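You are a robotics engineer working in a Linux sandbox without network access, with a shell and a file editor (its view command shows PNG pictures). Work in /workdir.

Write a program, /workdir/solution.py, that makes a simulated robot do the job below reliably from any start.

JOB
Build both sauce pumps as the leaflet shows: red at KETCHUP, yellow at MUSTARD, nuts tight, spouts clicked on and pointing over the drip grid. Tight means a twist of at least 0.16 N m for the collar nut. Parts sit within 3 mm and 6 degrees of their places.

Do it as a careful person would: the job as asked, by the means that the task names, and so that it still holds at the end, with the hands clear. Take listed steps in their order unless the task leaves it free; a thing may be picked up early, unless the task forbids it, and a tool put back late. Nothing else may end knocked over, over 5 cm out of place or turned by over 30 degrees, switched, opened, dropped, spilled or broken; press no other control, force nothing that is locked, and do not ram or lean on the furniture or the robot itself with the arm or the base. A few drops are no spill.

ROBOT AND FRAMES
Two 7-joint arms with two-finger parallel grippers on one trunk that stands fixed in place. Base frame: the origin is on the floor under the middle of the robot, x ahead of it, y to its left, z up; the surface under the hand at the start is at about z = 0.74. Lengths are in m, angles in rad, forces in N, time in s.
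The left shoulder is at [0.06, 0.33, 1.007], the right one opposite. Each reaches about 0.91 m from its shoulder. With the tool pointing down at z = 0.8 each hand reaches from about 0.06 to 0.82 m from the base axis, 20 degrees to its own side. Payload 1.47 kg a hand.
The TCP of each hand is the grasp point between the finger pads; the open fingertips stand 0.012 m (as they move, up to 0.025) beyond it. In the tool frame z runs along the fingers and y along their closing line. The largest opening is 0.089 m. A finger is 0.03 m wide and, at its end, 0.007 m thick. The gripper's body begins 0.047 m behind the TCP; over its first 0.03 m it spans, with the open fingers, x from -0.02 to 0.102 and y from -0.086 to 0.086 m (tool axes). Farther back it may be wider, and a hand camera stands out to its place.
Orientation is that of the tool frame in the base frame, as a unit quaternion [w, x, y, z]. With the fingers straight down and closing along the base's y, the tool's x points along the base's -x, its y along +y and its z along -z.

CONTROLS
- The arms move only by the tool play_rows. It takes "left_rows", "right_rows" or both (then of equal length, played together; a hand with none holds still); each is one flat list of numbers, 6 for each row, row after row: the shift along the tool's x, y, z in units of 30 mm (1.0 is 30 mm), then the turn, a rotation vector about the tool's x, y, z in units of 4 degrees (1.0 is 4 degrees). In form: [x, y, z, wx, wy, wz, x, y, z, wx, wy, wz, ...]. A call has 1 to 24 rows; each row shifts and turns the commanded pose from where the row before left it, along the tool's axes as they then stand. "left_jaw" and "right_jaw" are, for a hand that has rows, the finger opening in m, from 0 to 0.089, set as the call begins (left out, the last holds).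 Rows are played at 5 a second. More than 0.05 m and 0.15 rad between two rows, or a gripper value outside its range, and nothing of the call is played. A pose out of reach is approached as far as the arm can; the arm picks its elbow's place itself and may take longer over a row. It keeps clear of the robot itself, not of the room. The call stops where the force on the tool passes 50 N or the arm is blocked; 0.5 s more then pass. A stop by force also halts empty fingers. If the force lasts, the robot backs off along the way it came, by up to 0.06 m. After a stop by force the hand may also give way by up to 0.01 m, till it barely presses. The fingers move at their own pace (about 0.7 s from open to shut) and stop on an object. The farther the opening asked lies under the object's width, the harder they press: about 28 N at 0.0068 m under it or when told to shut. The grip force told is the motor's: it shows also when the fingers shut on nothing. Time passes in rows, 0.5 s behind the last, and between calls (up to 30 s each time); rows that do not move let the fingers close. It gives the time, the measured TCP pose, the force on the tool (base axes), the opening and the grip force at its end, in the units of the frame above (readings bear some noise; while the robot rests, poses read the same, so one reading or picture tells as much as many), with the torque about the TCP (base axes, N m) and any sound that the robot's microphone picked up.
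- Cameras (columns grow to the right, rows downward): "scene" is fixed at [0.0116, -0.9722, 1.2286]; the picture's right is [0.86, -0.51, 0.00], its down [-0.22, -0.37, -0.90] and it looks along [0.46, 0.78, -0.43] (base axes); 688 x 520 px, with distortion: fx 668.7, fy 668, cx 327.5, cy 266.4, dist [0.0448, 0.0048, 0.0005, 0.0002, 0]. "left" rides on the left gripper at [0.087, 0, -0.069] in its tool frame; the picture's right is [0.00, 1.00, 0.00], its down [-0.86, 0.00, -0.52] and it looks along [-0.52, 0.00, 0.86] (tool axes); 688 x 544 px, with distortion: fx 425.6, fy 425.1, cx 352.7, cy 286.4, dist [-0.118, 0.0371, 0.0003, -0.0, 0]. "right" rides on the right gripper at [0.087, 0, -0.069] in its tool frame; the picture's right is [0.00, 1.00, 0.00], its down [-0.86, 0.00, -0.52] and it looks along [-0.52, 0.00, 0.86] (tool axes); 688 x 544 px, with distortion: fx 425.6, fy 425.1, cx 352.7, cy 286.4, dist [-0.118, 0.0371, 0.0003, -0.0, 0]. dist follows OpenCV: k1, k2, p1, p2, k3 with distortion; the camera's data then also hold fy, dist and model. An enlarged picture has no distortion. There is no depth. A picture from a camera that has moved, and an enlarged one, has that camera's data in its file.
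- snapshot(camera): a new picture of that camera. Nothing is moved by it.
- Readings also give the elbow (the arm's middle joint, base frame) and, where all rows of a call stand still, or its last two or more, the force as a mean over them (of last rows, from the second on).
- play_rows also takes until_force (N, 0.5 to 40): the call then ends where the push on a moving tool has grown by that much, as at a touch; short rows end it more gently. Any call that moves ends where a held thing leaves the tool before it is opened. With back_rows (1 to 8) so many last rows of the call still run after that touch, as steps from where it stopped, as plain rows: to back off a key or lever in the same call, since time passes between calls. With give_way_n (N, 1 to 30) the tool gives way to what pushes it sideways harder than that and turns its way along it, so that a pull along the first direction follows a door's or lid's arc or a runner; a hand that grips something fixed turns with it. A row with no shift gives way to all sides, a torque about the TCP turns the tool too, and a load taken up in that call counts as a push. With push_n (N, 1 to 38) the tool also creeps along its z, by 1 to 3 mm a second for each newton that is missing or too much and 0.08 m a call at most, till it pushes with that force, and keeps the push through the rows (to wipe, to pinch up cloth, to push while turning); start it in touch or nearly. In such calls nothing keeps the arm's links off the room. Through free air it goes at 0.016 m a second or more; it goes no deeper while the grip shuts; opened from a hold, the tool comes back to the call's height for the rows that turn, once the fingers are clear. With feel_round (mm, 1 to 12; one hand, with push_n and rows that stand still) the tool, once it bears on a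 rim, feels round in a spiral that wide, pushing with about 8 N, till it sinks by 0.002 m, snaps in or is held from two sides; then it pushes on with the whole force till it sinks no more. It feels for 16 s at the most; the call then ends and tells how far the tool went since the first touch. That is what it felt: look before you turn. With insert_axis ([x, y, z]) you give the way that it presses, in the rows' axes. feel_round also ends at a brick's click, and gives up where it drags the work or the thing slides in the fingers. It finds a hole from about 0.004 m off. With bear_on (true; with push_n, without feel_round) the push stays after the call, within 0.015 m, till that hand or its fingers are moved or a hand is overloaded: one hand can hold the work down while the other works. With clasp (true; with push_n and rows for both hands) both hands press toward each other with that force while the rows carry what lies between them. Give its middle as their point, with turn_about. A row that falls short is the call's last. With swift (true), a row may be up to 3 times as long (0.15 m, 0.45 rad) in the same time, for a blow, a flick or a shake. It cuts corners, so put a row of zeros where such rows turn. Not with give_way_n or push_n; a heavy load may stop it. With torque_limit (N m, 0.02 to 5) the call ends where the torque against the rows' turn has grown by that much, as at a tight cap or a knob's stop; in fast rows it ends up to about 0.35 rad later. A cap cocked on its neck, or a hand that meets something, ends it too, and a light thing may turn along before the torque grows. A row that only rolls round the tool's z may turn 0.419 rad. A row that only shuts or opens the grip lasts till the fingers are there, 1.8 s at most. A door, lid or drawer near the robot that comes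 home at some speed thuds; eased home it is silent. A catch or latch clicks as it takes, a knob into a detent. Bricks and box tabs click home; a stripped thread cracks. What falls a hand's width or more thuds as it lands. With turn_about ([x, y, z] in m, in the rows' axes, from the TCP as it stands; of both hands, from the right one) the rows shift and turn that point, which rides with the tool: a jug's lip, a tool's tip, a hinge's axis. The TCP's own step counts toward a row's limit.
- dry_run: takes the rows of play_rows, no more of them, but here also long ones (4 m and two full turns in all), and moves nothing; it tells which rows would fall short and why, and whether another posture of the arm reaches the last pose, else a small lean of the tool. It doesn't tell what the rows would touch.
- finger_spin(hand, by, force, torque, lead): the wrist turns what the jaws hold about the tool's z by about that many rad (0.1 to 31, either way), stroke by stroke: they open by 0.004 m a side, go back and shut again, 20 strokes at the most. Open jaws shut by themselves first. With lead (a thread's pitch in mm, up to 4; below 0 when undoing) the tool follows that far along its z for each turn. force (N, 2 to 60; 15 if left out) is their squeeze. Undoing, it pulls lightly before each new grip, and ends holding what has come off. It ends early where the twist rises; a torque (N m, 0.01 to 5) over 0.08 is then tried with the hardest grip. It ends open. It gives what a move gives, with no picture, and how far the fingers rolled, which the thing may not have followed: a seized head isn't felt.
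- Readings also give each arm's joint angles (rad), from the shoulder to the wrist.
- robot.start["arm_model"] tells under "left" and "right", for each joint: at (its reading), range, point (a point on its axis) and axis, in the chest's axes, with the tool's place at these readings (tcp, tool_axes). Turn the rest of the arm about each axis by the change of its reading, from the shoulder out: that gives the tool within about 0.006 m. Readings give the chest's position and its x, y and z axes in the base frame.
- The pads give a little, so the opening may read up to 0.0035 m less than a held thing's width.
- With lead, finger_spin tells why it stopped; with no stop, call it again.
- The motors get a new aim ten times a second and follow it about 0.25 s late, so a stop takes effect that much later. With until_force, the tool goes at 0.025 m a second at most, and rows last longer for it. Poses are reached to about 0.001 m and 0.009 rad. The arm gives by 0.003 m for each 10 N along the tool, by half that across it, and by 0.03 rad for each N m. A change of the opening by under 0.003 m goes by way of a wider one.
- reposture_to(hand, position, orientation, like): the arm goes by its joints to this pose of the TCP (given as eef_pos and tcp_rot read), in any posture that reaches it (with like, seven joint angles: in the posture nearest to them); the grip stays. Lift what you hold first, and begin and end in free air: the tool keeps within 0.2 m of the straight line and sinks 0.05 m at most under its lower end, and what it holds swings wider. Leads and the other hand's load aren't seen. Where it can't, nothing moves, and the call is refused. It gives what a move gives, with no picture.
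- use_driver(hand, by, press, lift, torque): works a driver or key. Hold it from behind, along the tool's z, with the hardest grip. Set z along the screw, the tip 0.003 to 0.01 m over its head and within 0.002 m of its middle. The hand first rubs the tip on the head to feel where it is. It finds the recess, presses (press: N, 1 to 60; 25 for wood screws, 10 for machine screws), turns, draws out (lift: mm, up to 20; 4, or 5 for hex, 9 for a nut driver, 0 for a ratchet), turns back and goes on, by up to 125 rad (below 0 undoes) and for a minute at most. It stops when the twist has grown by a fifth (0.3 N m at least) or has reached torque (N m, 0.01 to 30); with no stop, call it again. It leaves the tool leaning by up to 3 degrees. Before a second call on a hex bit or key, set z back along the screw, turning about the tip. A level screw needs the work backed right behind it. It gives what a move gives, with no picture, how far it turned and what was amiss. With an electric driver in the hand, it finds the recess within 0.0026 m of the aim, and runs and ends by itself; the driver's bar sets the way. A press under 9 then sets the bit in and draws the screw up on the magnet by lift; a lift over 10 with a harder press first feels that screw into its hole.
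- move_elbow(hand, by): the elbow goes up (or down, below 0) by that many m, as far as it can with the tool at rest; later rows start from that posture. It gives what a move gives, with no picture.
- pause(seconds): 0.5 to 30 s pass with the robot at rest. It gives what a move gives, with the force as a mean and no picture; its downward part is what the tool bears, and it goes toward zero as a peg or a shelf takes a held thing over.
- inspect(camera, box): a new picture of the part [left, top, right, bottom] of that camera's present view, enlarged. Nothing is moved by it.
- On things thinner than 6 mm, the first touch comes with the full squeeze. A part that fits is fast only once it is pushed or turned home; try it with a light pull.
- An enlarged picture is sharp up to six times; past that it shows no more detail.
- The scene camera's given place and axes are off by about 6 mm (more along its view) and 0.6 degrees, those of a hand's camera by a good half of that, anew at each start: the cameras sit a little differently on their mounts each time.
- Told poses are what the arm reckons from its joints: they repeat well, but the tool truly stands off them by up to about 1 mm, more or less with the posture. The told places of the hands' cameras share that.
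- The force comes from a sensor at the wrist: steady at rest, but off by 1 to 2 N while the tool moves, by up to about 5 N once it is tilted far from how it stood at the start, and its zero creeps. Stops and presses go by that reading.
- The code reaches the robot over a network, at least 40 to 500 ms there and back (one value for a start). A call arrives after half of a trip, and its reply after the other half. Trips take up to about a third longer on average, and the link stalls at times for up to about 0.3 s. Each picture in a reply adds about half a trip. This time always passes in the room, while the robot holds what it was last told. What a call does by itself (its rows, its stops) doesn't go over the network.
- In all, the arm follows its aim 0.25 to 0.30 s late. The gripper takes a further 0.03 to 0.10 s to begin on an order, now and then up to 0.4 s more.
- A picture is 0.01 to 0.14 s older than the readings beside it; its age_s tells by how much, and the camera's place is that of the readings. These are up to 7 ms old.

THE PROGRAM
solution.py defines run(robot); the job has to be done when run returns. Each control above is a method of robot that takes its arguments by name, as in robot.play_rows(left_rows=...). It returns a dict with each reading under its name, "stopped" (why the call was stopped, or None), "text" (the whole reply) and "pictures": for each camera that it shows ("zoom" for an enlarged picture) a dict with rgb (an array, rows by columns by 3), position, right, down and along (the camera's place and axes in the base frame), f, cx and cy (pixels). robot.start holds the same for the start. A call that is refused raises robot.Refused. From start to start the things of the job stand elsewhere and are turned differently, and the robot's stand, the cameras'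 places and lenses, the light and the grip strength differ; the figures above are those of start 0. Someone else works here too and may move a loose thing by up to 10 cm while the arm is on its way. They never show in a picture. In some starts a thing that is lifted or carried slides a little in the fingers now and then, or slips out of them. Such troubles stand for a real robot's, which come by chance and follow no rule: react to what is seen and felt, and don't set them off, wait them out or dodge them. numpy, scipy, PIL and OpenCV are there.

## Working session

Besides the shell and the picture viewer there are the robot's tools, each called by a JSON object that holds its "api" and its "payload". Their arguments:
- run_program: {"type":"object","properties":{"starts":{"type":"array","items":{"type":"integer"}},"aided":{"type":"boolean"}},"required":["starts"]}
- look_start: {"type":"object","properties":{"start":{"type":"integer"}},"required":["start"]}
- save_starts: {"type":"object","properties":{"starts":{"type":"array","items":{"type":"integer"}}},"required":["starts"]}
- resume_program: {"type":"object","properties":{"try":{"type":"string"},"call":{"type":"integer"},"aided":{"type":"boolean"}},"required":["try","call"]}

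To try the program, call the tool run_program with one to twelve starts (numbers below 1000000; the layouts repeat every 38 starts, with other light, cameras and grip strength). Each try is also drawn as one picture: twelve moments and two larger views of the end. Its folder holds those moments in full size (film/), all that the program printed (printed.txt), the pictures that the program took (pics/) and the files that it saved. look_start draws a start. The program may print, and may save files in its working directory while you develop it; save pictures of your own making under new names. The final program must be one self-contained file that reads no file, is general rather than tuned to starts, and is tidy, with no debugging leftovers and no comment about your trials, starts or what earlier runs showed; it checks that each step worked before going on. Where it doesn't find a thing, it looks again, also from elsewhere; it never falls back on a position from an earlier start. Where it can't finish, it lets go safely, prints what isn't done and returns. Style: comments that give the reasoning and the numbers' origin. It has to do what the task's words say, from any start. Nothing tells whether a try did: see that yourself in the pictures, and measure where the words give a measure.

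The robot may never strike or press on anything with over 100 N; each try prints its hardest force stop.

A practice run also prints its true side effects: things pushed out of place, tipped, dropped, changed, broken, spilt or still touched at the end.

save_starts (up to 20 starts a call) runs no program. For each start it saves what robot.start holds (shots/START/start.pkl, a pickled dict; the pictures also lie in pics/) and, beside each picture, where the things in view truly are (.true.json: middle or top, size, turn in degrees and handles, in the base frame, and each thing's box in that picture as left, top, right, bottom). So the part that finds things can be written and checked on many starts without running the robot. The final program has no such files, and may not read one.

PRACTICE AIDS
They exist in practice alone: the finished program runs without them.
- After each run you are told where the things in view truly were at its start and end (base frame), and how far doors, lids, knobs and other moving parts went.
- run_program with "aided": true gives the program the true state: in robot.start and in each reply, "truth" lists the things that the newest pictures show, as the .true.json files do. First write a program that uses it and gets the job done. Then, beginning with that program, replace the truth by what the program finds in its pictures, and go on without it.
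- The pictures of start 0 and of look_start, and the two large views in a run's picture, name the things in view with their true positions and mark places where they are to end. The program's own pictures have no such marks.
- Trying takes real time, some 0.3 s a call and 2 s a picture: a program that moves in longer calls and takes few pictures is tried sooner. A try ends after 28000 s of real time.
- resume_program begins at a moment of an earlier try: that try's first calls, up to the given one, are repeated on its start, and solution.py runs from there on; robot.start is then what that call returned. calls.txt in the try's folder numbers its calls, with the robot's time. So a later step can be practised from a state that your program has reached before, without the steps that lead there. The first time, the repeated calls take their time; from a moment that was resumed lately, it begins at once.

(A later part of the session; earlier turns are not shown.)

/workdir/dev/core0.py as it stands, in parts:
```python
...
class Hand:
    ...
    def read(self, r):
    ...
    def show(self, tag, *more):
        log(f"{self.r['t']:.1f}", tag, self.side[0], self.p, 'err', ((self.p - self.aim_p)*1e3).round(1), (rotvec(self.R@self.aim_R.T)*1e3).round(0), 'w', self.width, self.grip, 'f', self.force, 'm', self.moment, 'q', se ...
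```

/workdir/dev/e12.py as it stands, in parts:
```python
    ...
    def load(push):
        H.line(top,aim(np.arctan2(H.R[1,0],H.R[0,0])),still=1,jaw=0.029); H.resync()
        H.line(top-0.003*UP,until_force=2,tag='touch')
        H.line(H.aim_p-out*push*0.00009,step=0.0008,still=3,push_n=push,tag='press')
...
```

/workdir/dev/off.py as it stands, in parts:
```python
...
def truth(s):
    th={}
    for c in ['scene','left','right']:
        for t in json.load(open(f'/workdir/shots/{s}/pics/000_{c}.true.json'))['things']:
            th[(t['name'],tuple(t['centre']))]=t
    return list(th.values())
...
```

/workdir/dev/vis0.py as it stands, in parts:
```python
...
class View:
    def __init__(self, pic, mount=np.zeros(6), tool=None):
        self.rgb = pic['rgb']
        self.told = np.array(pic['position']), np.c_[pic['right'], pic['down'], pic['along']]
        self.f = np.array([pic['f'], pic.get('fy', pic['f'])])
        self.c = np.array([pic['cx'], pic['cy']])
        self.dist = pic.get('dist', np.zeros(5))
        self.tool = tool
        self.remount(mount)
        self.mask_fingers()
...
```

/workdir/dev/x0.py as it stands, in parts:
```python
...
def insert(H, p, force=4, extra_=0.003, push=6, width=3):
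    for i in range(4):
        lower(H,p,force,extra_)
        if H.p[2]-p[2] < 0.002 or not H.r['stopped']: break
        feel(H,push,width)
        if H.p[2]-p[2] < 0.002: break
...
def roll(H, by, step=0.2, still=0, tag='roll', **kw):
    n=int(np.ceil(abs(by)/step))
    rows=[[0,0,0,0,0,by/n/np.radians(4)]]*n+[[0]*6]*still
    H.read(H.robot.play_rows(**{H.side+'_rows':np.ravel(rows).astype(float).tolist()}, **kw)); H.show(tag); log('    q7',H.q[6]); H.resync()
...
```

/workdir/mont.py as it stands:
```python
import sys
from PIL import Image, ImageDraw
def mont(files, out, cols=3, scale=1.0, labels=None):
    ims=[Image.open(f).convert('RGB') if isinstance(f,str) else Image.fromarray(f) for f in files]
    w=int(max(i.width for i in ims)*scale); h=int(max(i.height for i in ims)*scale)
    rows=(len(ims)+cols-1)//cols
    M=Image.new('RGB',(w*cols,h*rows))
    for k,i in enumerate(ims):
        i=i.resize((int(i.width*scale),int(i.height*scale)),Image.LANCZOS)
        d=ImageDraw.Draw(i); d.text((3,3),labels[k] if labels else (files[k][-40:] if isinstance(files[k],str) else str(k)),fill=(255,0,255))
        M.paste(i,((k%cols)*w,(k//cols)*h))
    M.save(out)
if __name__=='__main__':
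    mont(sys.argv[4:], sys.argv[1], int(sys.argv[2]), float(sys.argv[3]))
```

View /workdir/v/m1.png

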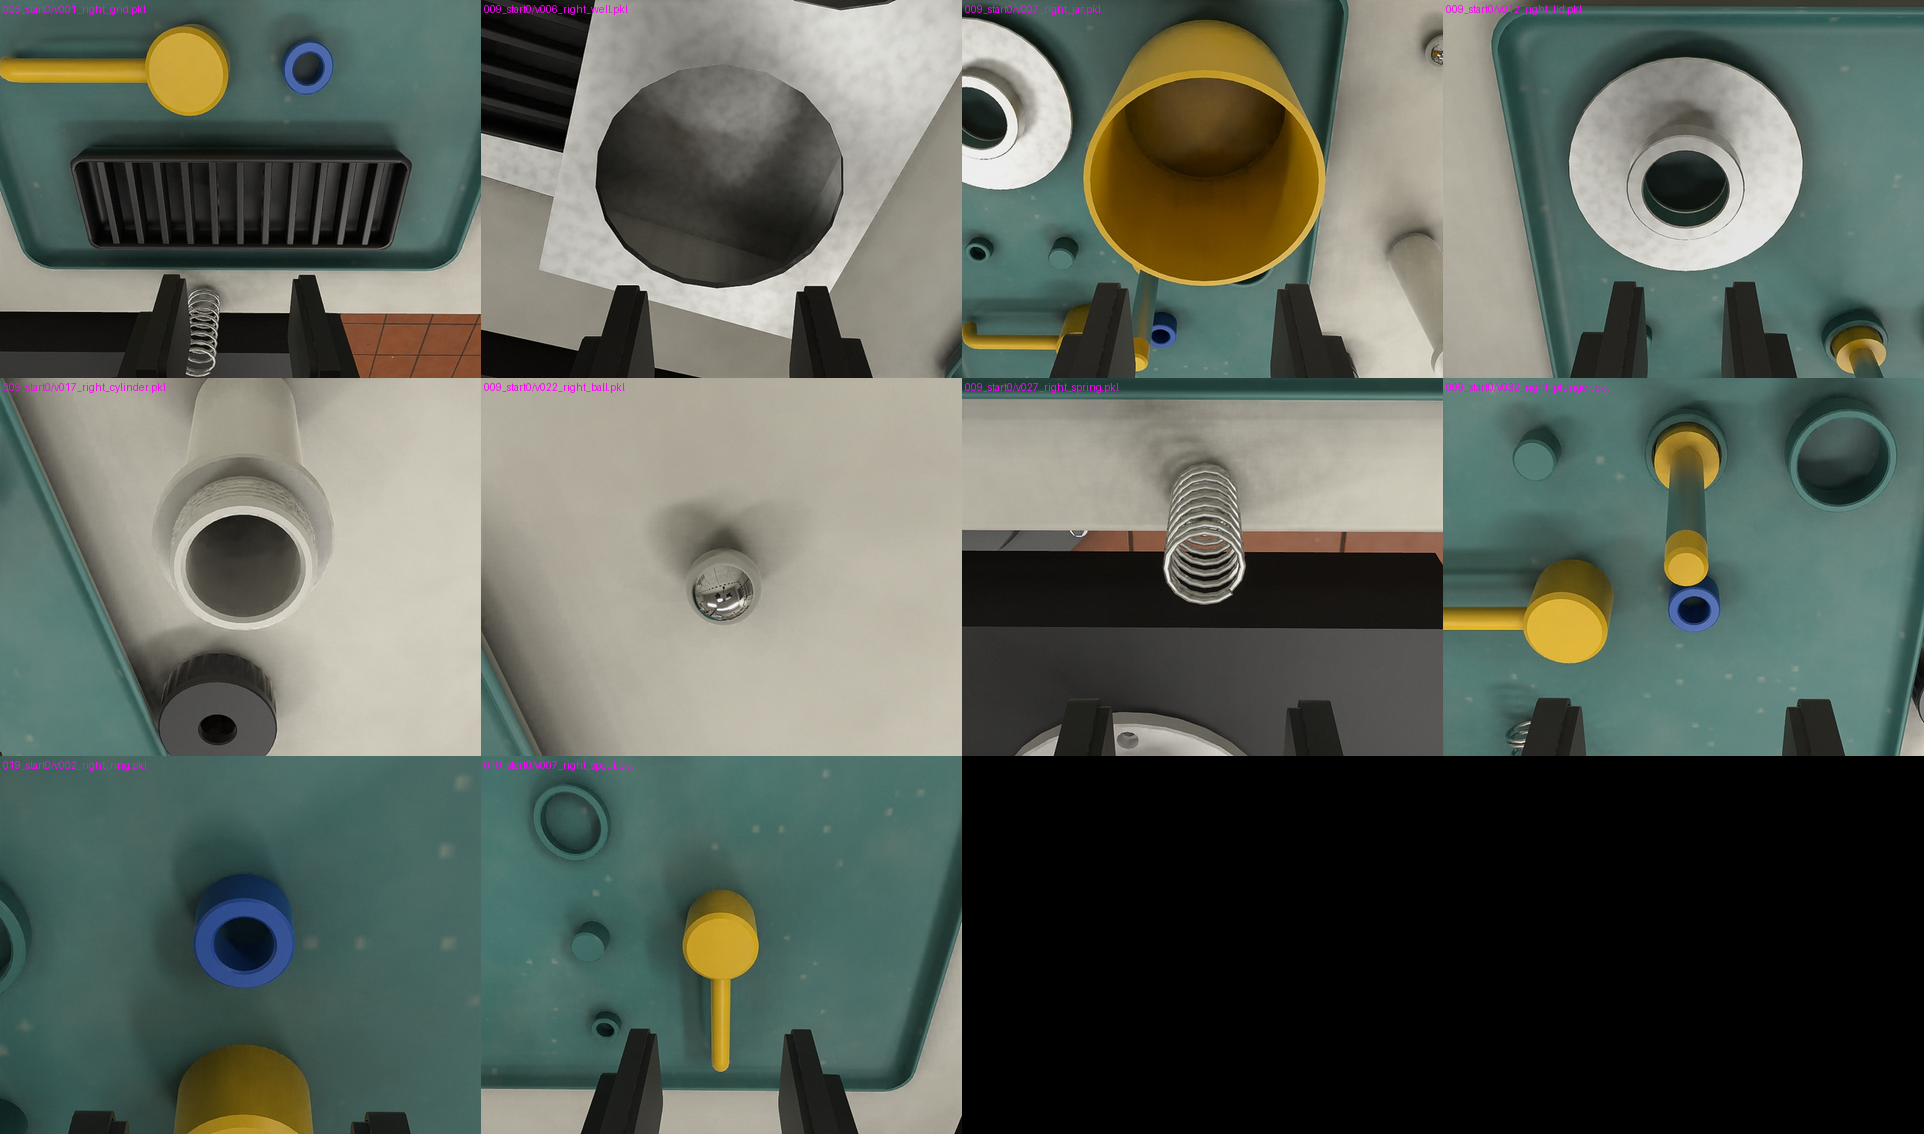

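```bash
mkdir -p /workdir/src && cd /workdir && cat > src/a_base.py <<'E'
"""Builds the two sauce pumps in the leaflet's order.

The hand cameras survey the table and are calibrated on a jar.  Every part is then
measured from close by, gripped where the hand has room, measured again in the fingers
and lowered onto its measured seat under a force guard.  A last look checks the seat.
Lengths are in metres, save in the tables of shapes and grips, which are in millimetres.
"""
import cv2
import numpy as np
from scipy.ndimage import gaussian_filter1d
from scipy.optimize import least_squares
from scipy.spatial.transform import Rotation
import pickle, time, traceback  #DBG
LOG = open('log.txt', 'w')  #DBG
np.set_printoptions(precision=4, suppress=True, linewidth=220)  #DBG
def log(*a): print(*a, file=LOG, flush=True)  #DBG

MM = 0.001
UP = np.array([0.0, 0.0, 1.0])
TABLE = 0.740               # the table's top, from the task
TRAY_FLOOR = TABLE + 0.004  # the trays are 4 mm thick


class Setback(Exception):
    """A step did not work; the hand is free to try it again."""


# ---------------------------------------------------------------- geometry

def turn(vector):
    return cv2.Rodrigues(np.asarray(vector, float))[0]


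def rotvec(R):
    return Rotation.from_matrix(R).as_rotvec()


def wrap(angle):
    return (angle + np.pi) % (2 * np.pi) - np.pi


def unit(v):
    return v / (np.linalg.norm(v, axis=-1, keepdims=True) + 1e-12)


def level(angle):
    """The horizontal unit vector (or vectors) of a compass angle."""
    return np.stack([np.cos(angle), np.sin(angle), np.zeros_like(angle)], -1)


def compass(v):
    return np.arctan2(v[1], v[0])


def apart(a, b):
    """Distance as seen from above."""
    return np.linalg.norm((a - b)[..., :2], axis=-1)


def lattice(xs, ys, zs):
    return np.stack(np.meshgrid(xs, ys, zs, indexing='ij'), -1).reshape(-1, 3)


def spread(half, step):
    """Evenly spaced numbers from -half to half, 0 among them."""
    n = int(np.ceil(half / step))
    return np.arange(-n, n + 1) * step


def aim(heading, tilt=0.0):
    """Tool axes with the camera's side toward heading and the fingers leaning that way by
    tilt.  The closing line stays level, so the pads stay upright at any tilt."""
    c, s = np.cos(tilt), np.sin(tilt)
    return turn(heading * UP) @ np.array([[c, 0, s], [0, -1, 0], [s, 0, -c]])


class Pose:
    """Position p and axes R of a frame.  pose @ x maps a pose or points out of that frame."""

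    def __init__(self, p=(0, 0, 0), R=np.eye(3)):
        self.p, self.R = np.array(p, float), R

    def __matmul__(self, other):
        if isinstance(other, Pose):
            return Pose(self @ other.p, self.R @ other.R)
        return np.asarray(other) @ self.R.T + self.p

    def inverse(self):
        return Pose(-self.R.T @ self.p, self.R.T)

    def shifted(self, by):
        return Pose(self.p + by, self.R)

    def at_height(self, z):
        return Pose([self.p[0], self.p[1], z], self.R)

    def turned(self, vector, about):
        R = turn(vector)
        return Pose(about + R @ (self.p - about), R @ self.R)

    @property
    def yaw(self):
        return compass(self.R[:, 0])

    def __repr__(self): return f'[{self.p[0]*1e3:.1f} {self.p[1]*1e3:.1f} {self.p[2]*1e3:.1f} y{np.degrees(self.yaw):.1f} t{np.degrees(np.arccos(min(1,abs(self.R[2,2])))):.1f}]'  #DBG

E
cat > src/b_shapes.py <<'E'

# ---------------------------------------------------------------- shapes

class Solid:
    """A block, or a drum about its own z, given by its middle's pose and its half sizes."""

    def __init__(self, pose, half, is_round):
        self.pose, self.half, self.is_round = pose, np.array(half, float), is_round

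    def corners(self, margin=0.0):
        a, b, c = self.half + margin
        if not self.is_round:
            return self.pose @ lattice([-a, a], [-b, b], [-c, c])
        rim = a * level(np.arange(16) * np.pi / 8)
        return self.pose @ np.r_[rim - c * UP, rim + c * UP]

    def hides(self, points, eye):
        """Whether the lines of sight cross the solid, shrunk so that it spares its own edges."""
        P = self.pose.inverse() @ points
        d = self.pose.inverse() @ eye - P + 1e-12
        half = self.half - 0.0005
        ends = np.sort([(-half - P) / d, (half - P) / d], axis=0)
        first, last = np.maximum(ends[0].max(1), 0), ends[1].min(1)
        if self.is_round:
            dd, pd, pp = ((u[:, :2] * v[:, :2]).sum(1) for u, v in ((d, d), (P, d), (P, P)))
            root = np.sqrt(np.maximum(pd * pd - dd * (pp - half[0] ** 2), 0))
            first, last = np.maximum(first, (-pd - root) / dd), np.minimum(last, (-pd + root) / dd)
        return first < last

    def flanks(self, eye):
        """The two lines along which a drum's side meets its background."""
        r, _, c = self.half
        local = self.pose.inverse() @ eye
        opening = np.arccos(min(r / np.hypot(local[0], local[1]), 1.0))
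        feet = r * level(compass(local) + np.array([-opening, opening]))
        return np.concatenate([line(self.pose @ (f - c * UP) / MM, self.pose @ (f + c * UP) / MM) for f in feet])


def drum(radius, low, high, x=0.0, y=0.0):
    middle = np.array([x, y, (low + high) / 2])
    return Solid(Pose(middle * MM), np.array([radius, radius, (high - low) / 2]) * MM, True)


def block(xs, ys, zs):
    spans = np.array([xs, ys, zs]) * MM
    return Solid(Pose(spans.mean(1)), np.ptp(spans, axis=1) / 2, False)


def pipe(radius, start, end, height):
    """A drum that lies along x."""
    middle = np.array([(start + end) / 2, 0, height]) * MM
    return Solid(Pose(middle, turn([0, np.pi / 2, 0])), np.array([radius, radius, (end - start) / 2]) * MM, True)


# An edge is an array of rows [point, direction], about 1.2 mm apart on small parts.

def line(a, b):
    a, b = np.array(a) * MM, np.array(b) * MM
    n = int(np.clip(np.linalg.norm(b - a) / 0.0015, 3, 50))
    return np.c_[a + np.outer((np.arange(n) + 0.5) / n, b - a), np.tile(unit(b - a), (n, 1))]


def circle(radius, height, x=0.0, y=0.0):
    n = int(np.clip(2 * np.pi * radius / 1.2, 32, 120))
    out = level(np.arange(n) * 2 * np.pi / n)
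    return np.c_[(radius * out + [x, y, height]) * MM, np.cross(UP, out)]


def frame(xs, ys, height, corner=0.0):
    """A level rectangle, less its rounded corners."""
    (x0, x1), (y0, y1) = xs, ys
    return np.concatenate([line((x0 + corner, y, height), (x1 - corner, y, height)) for y in ys]
                          + [line((x, y0 + corner, height), (x, y1 - corner, height)) for x in xs])


class Shape:
    """A thing in its own frame: origin under the middle of its foot, z up when it stands.
    flanks are the drums whose sides show as edges; colour is what the points of skin show."""

    def __init__(self, solids, edges, flanks=(), colour=None, skin=None):
        self.solids, self.edges, self.flanks = solids, edges, flanks
        self.colour, self.skin = colour, skin
        self.corners = np.concatenate([s.corners() for s in solids])
        self.height = self.corners[:, 2].max()
        self.radius = solids[0].half[0] if solids[0].is_round else solids[0].half[:2].min()

    def visible(self, rows, eye):
        return rows[~np.any([s.hides(rows[:, :3], eye) for s in self.solids], axis=0)]

    def outline(self, pose, eye):
        """The edges that show from the eye, in the base frame."""
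        eye = pose.inverse() @ eye
        rows = self.visible(np.concatenate(self.edges + [s.flanks(eye) for s in self.flanks]), eye)
        return np.c_[pose @ rows[:, :3], rows[:, 3:] @ pose.R.T]


class MirrorBall(Shape):
    def outline(self, pose, eye):
        """Its rim is faint, as it mirrors the table; the mirrored horizon is its strong edge."""
        middle = pose @ (self.radius * UP)
        sight = unit(eye - middle)
        round_about = level(np.arange(40) * np.pi / 20)
        rim = unit(round_about - np.outer(round_about @ sight, sight))
        horizon = unit(round_about + sight - 0.1 * UP)
        return np.concatenate([np.c_[middle + self.radius * n, unit(np.roll(n, -1, 0) - np.roll(n, 1, 0))]
                               for n in (rim, horizon)])


# Sizes were measured in enlarged pictures and by the gripper's opening.
WELL_X, WELL_Y, WELL_RADIUS = 59.7, 30.5, 47.6
RECESS_Y = -58.7
SPOUT_TUBE = pipe(4.5, 15, 78, 20)
SHAPES = {
    'stand': Shape([block((-122, 122), (-29.5, 92), (0, 66)), block((-122, 122), (-92, -29.5), (0, 8))],
                   [circle(WELL_RADIUS, 66, -WELL_X, WELL_Y), circle(WELL_RADIUS, 66, WELL_X, WELL_Y),
                    frame((-122, 122), (-29.5, 92), 66), frame((-122, 122), (-92, 92), 8),
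                    frame((-86.5, 86.5), (-88, -29.5), 16)]),
    'grid': Shape([block((-85, 85), (-27.5, 27.5), (0, 18))],
                  [frame((-85, 85), (-27.5, 27.5), 18, 6)]
                  + [line((x + side, -22, 18), (x + side, 22, 18)) for x in np.arange(-5, 6) * 14.2 for side in (-2, 2)],
                  colour='dark', skin=frame((-70, 70), (-15, 15), 18)),
    'jar': Shape([drum(46, 0, 100)], [circle(46, 100), circle(43.5, 100)], [drum(46, 5, 98)],
                 'sauce', circle(44.7, 100)),
    'lid': Shape([drum(47.5, 7, 10), drum(23, 10, 22), drum(42, 0, 7)],
                 [circle(47.5, 9.5), circle(22.5, 22), circle(17.1, 22)], colour='pale', skin=circle(36, 10)),
    'cylinder': Shape([drum(15, 0, 93), drum(21, 93, 98), drum(15.5, 98, 112)],
                      [circle(15, 112), circle(13.3, 112), circle(20.7, 98), circle(15, 0.5)], [drum(15, 2, 93)],
                      'pale', circle(18.5, 98)),
    'ball': MirrorBall([drum(8, 0, 16)], [circle(8, 8), circle(6, 13)], colour='mirror', skin=circle(3, 16)),
    'spring': Shape([drum(11.5, 0, 55)], [circle(11.5, 54), circle(9.9, 54), circle(11.5, 1)], [drum(11.5, 2, 53)]),
    'plunger': Shape([drum(12, 0, 14), drum(6, 14, 100)],
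                     [circle(4.6, 100), circle(6, 98.6), circle(6, 88), circle(12, 14)], [drum(6, 16, 98)],
                     'sauce', circle(2.5, 100)),
    'nut': Shape([drum(22, 0, 19)], [circle(21.4, 19), circle(7.2, 19), circle(22, 0.3)], colour='dark',
                 skin=circle(14, 19)),
    'ring': Shape([drum(11, 0, 14)], [circle(10.7, 14), circle(6.8, 14), circle(11, 0.3)], [drum(11, 1, 13)],
                  'blue', circle(8.8, 14)),
    'spout': Shape([drum(17, 0, 28), SPOUT_TUBE], [circle(15, 28), circle(17, 26), circle(17, 0.3)],
                   [drum(17, 1, 25), SPOUT_TUBE], 'sauce', circle(9, 28)),
}

E
cat > src/c_vision.py <<'E'

# ---------------------------------------------------------------- pictures

CAMERA = np.array([0.087, 0.0, -0.069])  # the hand camera's place in the tool frame
CAMERA_TILT = 0.545                      # the tool's tilt at which that camera looks straight down


def fingertip(width):
    """How far the fingertips stand beyond the TCP: they swing on 55 mm links, from 12 mm
    when open to 25 mm when shut."""
    return np.sqrt(0.055 ** 2 - (width / 2 - 0.0089) ** 2) - 0.0296


def finger_solids(width):
    """Both fingers in the tool frame; each thickens in steps from its 7 mm tip."""
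    tip, half = fingertip(width) / MM, width / 2 / MM
    steps = ((0, 7, -12, 0), (0, 14, -42, -10), (0, 24, -60, -38), (5, 42, -75, -52))
    return [block((-15, 15), (side * (half + inner), side * (half + outer)), (tip + back, tip + front))
            for side in (-1, 1) for inner, outer, back, front in steps]


class View:
    """A picture with its camera.  mount corrects the camera's told pose, in its own axes."""

    def __init__(self, picture, mount):
        self.rgb = picture['rgb']
        self.told = Pose(picture['position'], np.c_[picture['right'], picture['down'], picture['along']])
        self.focal = np.array([picture['f'], picture.get('fy', picture['f'])])
        self.centre = np.array([picture['cx'], picture['cy']])
        self.distortion = picture.get('dist', np.zeros(5))
        self.clear = np.full(self.rgb.shape[:2], 255, np.uint8)
        self.remount(mount)

    def remount(self, mount):
        self.camera = self.told @ Pose(mount[:3], turn(mount[3:]))
        self.eye = self.camera.p

    def cover(self, solids, pose, margin=0.002):
        """Leave out the pixels behind these solids."""
        for solid in solids:
            pixels = self.project(pose @ solid.corners(margin)).round().astype(np.int32)
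            cv2.fillConvexPoly(self.clear, cv2.convexHull(pixels), 0)

    def project(self, points):
        local = (points - self.eye) @ self.camera.R
        depth = np.maximum(local[..., 2], 0.002)
        x, y = local[..., 0] / depth, local[..., 1] / depth
        r2 = np.minimum(x * x + y * y, 2.0)  # the lens model folds back far outside the picture
        k1, k2, p1, p2, _ = self.distortion
        gain = 1 + k1 * r2 + k2 * r2 * r2
        return np.stack([x * gain + 2 * p1 * x * y + p2 * (r2 + 2 * x * x),
                         y * gain + p1 * (r2 + 2 * y * y) + 2 * p2 * x * y], -1) * self.focal + self.centre

    def rays(self, pixels):
        lens = np.array([[self.focal[0], 0, self.centre[0]], [0, self.focal[1], self.centre[1]], [0, 0, 1]])
        xy = cv2.undistortPoints(np.array(pixels, float)[:, None], lens, np.array(self.distortion, float))[:, 0]
        return unit(np.c_[xy, np.ones(len(xy))]) @ self.camera.R.T

    def sample(self, pixels):
        """Colours at a 2-d array of pixels, and whether they are in clear view."""
        pixels = pixels.astype(np.float32)
        return (cv2.remap(self.rgb, pixels, None, cv2.INTER_LINEAR).astype(np.float32),
                cv2.remap(self.clear, pixels, None, cv2.INTER_LINEAR) > 250)

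    def colours(self, points):
        rgb, clear = self.sample(self.project(points)[None])
        return rgb[clear]

    def pixel(self, point):
        """A pixel's size at that point."""
        return np.linalg.norm(point - self.eye) / self.focal[0]

    def across(self, edges):
        """Pixels of the edges' points, and the unit vectors across the edges there."""
        pixels = self.project(edges[:, :3])
        along = unit(self.project(edges[:, :3] + 1e-4 * edges[:, 3:]) - pixels)
        return pixels, np.c_[-along[:, 1], along[:, 0]]


def is_colour(name, rgb):
    """Classes wide enough for the cameras' colour casts and exposures."""
    if rgb.size == 0:
        return np.zeros(rgb.shape[:-1], bool)
    hsv = cv2.cvtColor(rgb.reshape(1, -1, 3).astype(np.float32), cv2.COLOR_RGB2HSV)
    hue, strength, value = np.moveaxis(hsv.reshape(rgb.shape), -1, 0)
    red = ((hue < 12) | (hue > 340)) & (strength > 0.42)
    yellow = (hue > 35) & (hue < 65) & (strength > 0.45)
    teal = (hue > 145) & (hue < 200) & (strength > 0.27)
    return {'red': red, 'yellow': yellow, 'sauce': red | yellow, 'teal': teal,
            'blue': (hue > 205) & (hue < 245) & (strength > 0.4),
            'dark': (value < 125) & ((strength < 0.3) | (value < 45)),
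            'pale': (value > 100) & (strength < 0.27),
            'mirror': strength < 0.33}[name]


def edge_field(rgb, clear):
    """Edge directions as doubled angles (two channels).  Every clear edge counts about 1,
    however strong; the grain, under 5 grey levels a pixel, counts little."""
    rgb = cv2.GaussianBlur(rgb, (0, 0), 0.7)
    down, right = cv2.Sobel(rgb, -1, 0, 1, scale=0.125), cv2.Sobel(rgb, -1, 1, 0, scale=0.125)
    dd, rr, dr = (cv2.transform(a * b, np.ones((1, 3))) for a, b in ((down, down), (right, right), (down, right)))
    weight = cv2.erode(clear.astype(np.uint8), np.ones((5, 5), np.uint8)) / (dd + rr + 25)
    return np.stack([(dd - rr) * weight, 2 * dr * weight], -1)


def doubled(down, right):
    return np.stack([down * down - right * right, 2 * down * right], -1)


def scan(views, shape, poses, shifts, step):
    """Of all these poses, each with all these shifts, the one whose outline fits best."""
    scores = np.zeros((len(poses), len(shifts)))
    for view in views:
        scale = min(1.0, view.pixel(poses[0].p) / (0.7 * step))  # edges as broad as the step
        small = [cv2.resize(a, None, fx=scale, fy=scale, interpolation=cv2.INTER_AREA) for a in (view.rgb, view.clear)]
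        field = edge_field(small[0].astype(np.float32), small[1] > 250)
        for score, pose in zip(scores, poses):
            edges = shape.outline(pose, view.eye)
            edges = edges[::len(edges) // 200 + 1]
            normal = view.across(edges)[1]
            pixels = (view.project(shifts[:, None] + edges[:, :3]) + 0.5) * scale - 0.5
            seen = cv2.remap(field, pixels.astype(np.float32), None, cv2.INTER_LINEAR)
            score += (seen * doubled(normal[:, 1], normal[:, 0])).sum(2).mean(1)
    i, j = np.unravel_index(scores.argmax(), scores.shape)
    return poses[i].shifted(shifts[j])


def find_edges(view, edges, span):
    """Search span pixels to both sides of each edge point for the picture's own edge.
    Gives its pixels, the normals, where one was found, and where the view is clear."""
    pixels, normal = view.across(edges)
    steps = np.arange(-span - 2.5, span + 2.6, 0.5)
    along = np.c_[normal[:, 1], -normal[:, 0]]
    strips = [view.sample((pixels + side * along)[:, None] + steps[:, None] * normal[:, None]) for side in (-1, 0, 1)]
    clear = np.all([s[1] for s in strips], axis=(0, 2))
    slope = 2 * np.linalg.norm(gaussian_filter1d(np.mean([s[0] for s in strips], 0), 1.4, axis=1, order=1), axis=2)
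    inner, at = slope[:, 1:-1], steps[1:-1]
    peak = (inner > slope[:, :-2]) & (inner >= slope[:, 2:]) & (np.abs(at) <= span) & (inner > 3.0)
    best = 1 + (peak * np.sqrt(inner) * np.exp(-(at / span) ** 2)).argmax(1)
    a, b, c = (slope[np.arange(len(slope)), best + k] for k in (-1, 0, 1))
    offset = np.clip(steps[best] + 0.25 * (a - c) / np.minimum(a - 2 * b + c, -1e-6), -span, span)
    return pixels + offset[:, None] * normal, normal, clear & peak.any(1), clear


def fit(views, shape, pose, leeway, pivot=None):
    """Refine a pose until its outline lies on the pictures' edges.  leeway says how far it
    may well be off: three shifts and three turns, in the frame pivot.  Gives the pose and,
    for each view, the share of the outline that was found within a pixel."""
    pivot = pivot or Pose(pose.p)
    local, x, firmness = pivot.inverse() @ pose, np.zeros(6), 1 / (np.array(leeway) + 1e-7) ** 2
    for span in (4, 3, 2, 2, 2):
        normal_matrix, pull, shares = np.diag(firmness), -firmness * x, []
        for view in views:
            edges = shape.outline(pose, view.eye)
            found, normal, hit, clear = find_edges(view, edges, span)
            points = edges[:, :3]
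            pixels = view.project(points)
            miss = ((found - pixels) * normal).sum(1)
            motions = list(pivot.R.T) + [np.cross(axis, points - pivot.p) for axis in pivot.R.T]
            J = np.stack([((view.project(points + 1e-5 * m) - pixels) * normal).sum(1) for m in motions], 1) / 1e-5
            weight = hit / (1 + (miss / (0.3 * span)) ** 2)
            normal_matrix, pull = normal_matrix + J.T @ (J * weight[:, None]), pull + J.T @ (weight * miss)
            shares.append((hit & (np.abs(miss) < 1)).sum() / max(clear.sum(), 0.5 * len(clear)))
        x = x + np.linalg.solve(normal_matrix, pull)
        pose = pivot @ Pose(x[:3], turn(x[3:])) @ local
    return pose, np.array(shares)

E
cat > dev/off2.py <<'E'
import glob, json, sys, os, re
sys.path.insert(0,'/workdir')
from mont import mont
os.chdir('/workdir')
for f in sorted(glob.glob('/workdir/src/*.py')): exec(compile(open(f).read(),f,'exec'))
def log(*a): print(*a)
STARTS=[0,1,2,3,4,5,6,7,9,10,17,18]
M0={'right':np.array([0.739,-0.783,-5.96,3.4842,-5.8495,-3.3948])*1e-3,'left':np.array([-1.3492,0.9469,7.3325,1.8042,1.0737,0.5131])*1e-3}
def loadv(f,mount=None):
    d=pickle.load(open(f,'rb'))
    if 'picture' in d:
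        d['picture']['rgb']=cv2.imdecode(d['picture']['rgb'],1)
        v=View(d['picture'],d['mount'] if mount is None else mount); p,R,w=d['tool']; v.note=d.get('note')
    else:
        pos,ax=d['told']
        v=View(dict(rgb=cv2.imdecode(d['rgb'],1),position=pos,right=ax[:,0],down=ax[:,1],along=ax[:,2],f=d['f'][0],fy=d['f'][1],cx=d['c'][0],cy=d['c'][1],dist=d['dist']),np.zeros(6) if mount is None else mount)
        p,R,w=d['tool']
    v.tool=Pose(p,R); v.width=w; v.cover(finger_solids(w),v.tool); v.name=os.path.basename(f); v.side='left' if 'left' in v.name else 'right'
    return v
def runviews(s,pat='',run='021'): return [loadv(f) for f in sorted(glob.glob(f'/workdir/runs/{run}_start{s}/v*.pkl')) if re.search(pat,os.path.basename(f))]
def runtruth(s,run='021'): return pickle.load(open(f'/workdir/runs/{run}_start{s}/truth.pkl','rb'))
def tfoot(t): return np.r_[t['centre'][:2], t['centre'][2]-t['size'][2]/2]
def draw(v,items,k=1,img=None):
    img=cv2.resize(v.rgb,None,fx=k,fy=k,interpolation=cv2.INTER_CUBIC) if img is None else img
    for shape,pose in items:
        for u,w in v.project(shape.outline(pose,v.eye)[:,:3]):
            if abs(u)<2000 and abs(w)<2000: cv2.circle(img,(int(round(((u+.5)*k-.5)*8)),int(round(((w+.5)*k-.5)*8))),5,(255,0,255),-1,cv2.LINE_AA,3)
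    return img
def residuals(v,shape,pose):
    eye=pose.inverse()@v.eye; out=[]
    for e in shape.edges[:6]+[s.flanks(eye) for s in shape.flanks]:
        e=shape.visible(e,eye)
        if len(e)<3: out.append('-'); continue
        E=np.c_[pose@e[:,:3],e[:,3:]@pose.R.T]
        found,n,hit,clear=find_edges(v,E,3); px=v.project(E[:,:3])
        rad=unit(e[:,:3]*[1,1,0])@pose.R.T
        g=((v.project(E[:,:3]+1e-3*rad)-px)*n).sum(1); miss=((found-px)*n).sum(1)
        m=hit&(np.abs(g)>0.5)
        out.append(f'{np.median(miss[m]/g[m]):+.2f}±{np.std(miss[m]/g[m]):.2f}({m.sum()}/{clear.sum()})' if m.sum()>2 else '-')
    return ' '.join(out)
E
cat > dev/t3.py <<'E'
exec(open('/workdir/dev/off2.py').read())
C=[('009',1,'grid',[0.298,-0.385,0.744],-90),('009',6,'stand',[0.436,-0.043,0.74],178),('009',7,'jar',[0.525,-0.445,0.744],0),('009',12,'lid',[0.525,-0.325,0.744],0),
('009',17,'cylinder',[0.426,-0.582,0.74],0),('009',22,'ball',[0.557,-0.567,0.74],0),('009',27,'spring',[0.215,-0.36,0.74],0),('009',32,'plunger',[0.43,-0.412,0.744],0),
('019',2,'ring',[0.365,-0.415,0.744],0),('019',7,'spout',[0.364,-0.363,0.744],90),('019',1,'plunger',[0.377,-0.067,0.832],0),('019',1,'nut',[0.377,-0.067,0.8695],0)]
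ims=[]
for r,i,k,p,yaw in C:
    v=loadv(glob.glob(f'runs/{r}_start0/v{i:03d}*')[0],M0['right']); S=SHAPES[k]
    t=time.time()
    P=scan([v],S,[Pose(p,turn(np.radians(yaw+d)*UP)) for d in ((0,90) if k=='grid' else (0,))],lattice(spread(.008,.0008),spread(.008,.0008),[0]),.0008)
    P,q=fit([v],S,P,[.01,.01,0,0,0,.05])
    print(k,P,q.round(2),f'{v.pixel(P.p)*1e3:.2f}',residuals(v,S,P),round(time.time()-t,2))
    ims.append(draw(v,[(S,P)]))
mont(ims,'v/m1.png',4,0.72)
E
python3 dev/t3.py
```

```text
grid [297.9 -386.6 744.0 y-90.0 t0.0] [0.38] 0.40 +0.25±0.40(127/156) -1.01±0.54(29/29) -0.44±0.03(29/29) -0.53±0.05(29/29) +0.09±0.04(29/29) +0.00±0.06(29/29) 0.08
stand [435.3 -42.2 740.0 y178.1 t0.0] [0.31] 0.33 +0.91±1.01(6/10) -0.74±0.66(106/116) -0.54±0.52(65/77) +0.04±0.65(5/10) +0.66±0.62(18/25) 0.06
jar [524.5 -445.0 744.0 y-0.0 t0.0] [0.99] 0.40 +0.15±0.11(116/116) +0.08±0.07(120/120) +0.11±0.10(100/100) 0.06
lid [524.4 -325.0 744.0 y0.0 t0.0] [0.82] 0.30 -0.21±0.25(112/112) -0.12±0.17(117/117) -0.12±0.07(89/89) 0.05
cylinder [425.0 -581.3 740.0 y0.0 t0.0] [0.41] 0.23 +0.07±0.20(78/78) -0.16±0.23(69/69) -0.19±0.21(73/83) +0.17±0.25(12/17) +0.24±0.24(53/62) 0.05
ball [555.6 -567.0 740.0 y2.3 t0.0] [0.54] 0.15 +0.03±0.19(20/24) - 0.02
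spring [213.9 -360.1 740.0 y0.0 t0.0] [0.47] 0.24 -0.12±0.24(32/60) - -0.03±0.27(33/33) -0.29±0.17(68/68) 0.04
plunger [429.3 -412.0 744.0 y0.0 t0.0] [0.76] 0.28 +0.21±0.18(32/32) +0.00±0.10(31/31) +0.06±0.09(19/19) +0.15±0.48(46/51) -0.04±0.10(100/100) 0.04
ring [364.2 -415.0 744.0 y-0.0 t0.0] [0.59] 0.16 +0.02±0.12(56/56) -0.20±0.21(35/35) -0.09±0.18(31/32) -0.17±0.13(16/16) 0.03
spout [364.4 -361.8 744.0 y90.2 t0.0] [0.73] 0.35 -0.00±0.29(78/78) +0.02±0.09(58/58) +0.57±0.27(46/46) +0.05±0.06(32/32) +1.62±0.34(6/76) 0.05
plunger [376.9 -66.8 832.0 y-0.0 t0.0] [0.5] 0.22 +0.18±0.05(28/32) -0.03±0.07(32/32) +0.02±0.07(19/19) +0.14±0.35(15/51) -0.00±0.14(64/100) 0.04
nut [376.6 -67.4 869.5 y0.0 t0.0] [0.6] 0.19 +0.07±0.18(101/112) +0.14±0.16(27/37) -0.13±0.25(52/52) 0.03
```

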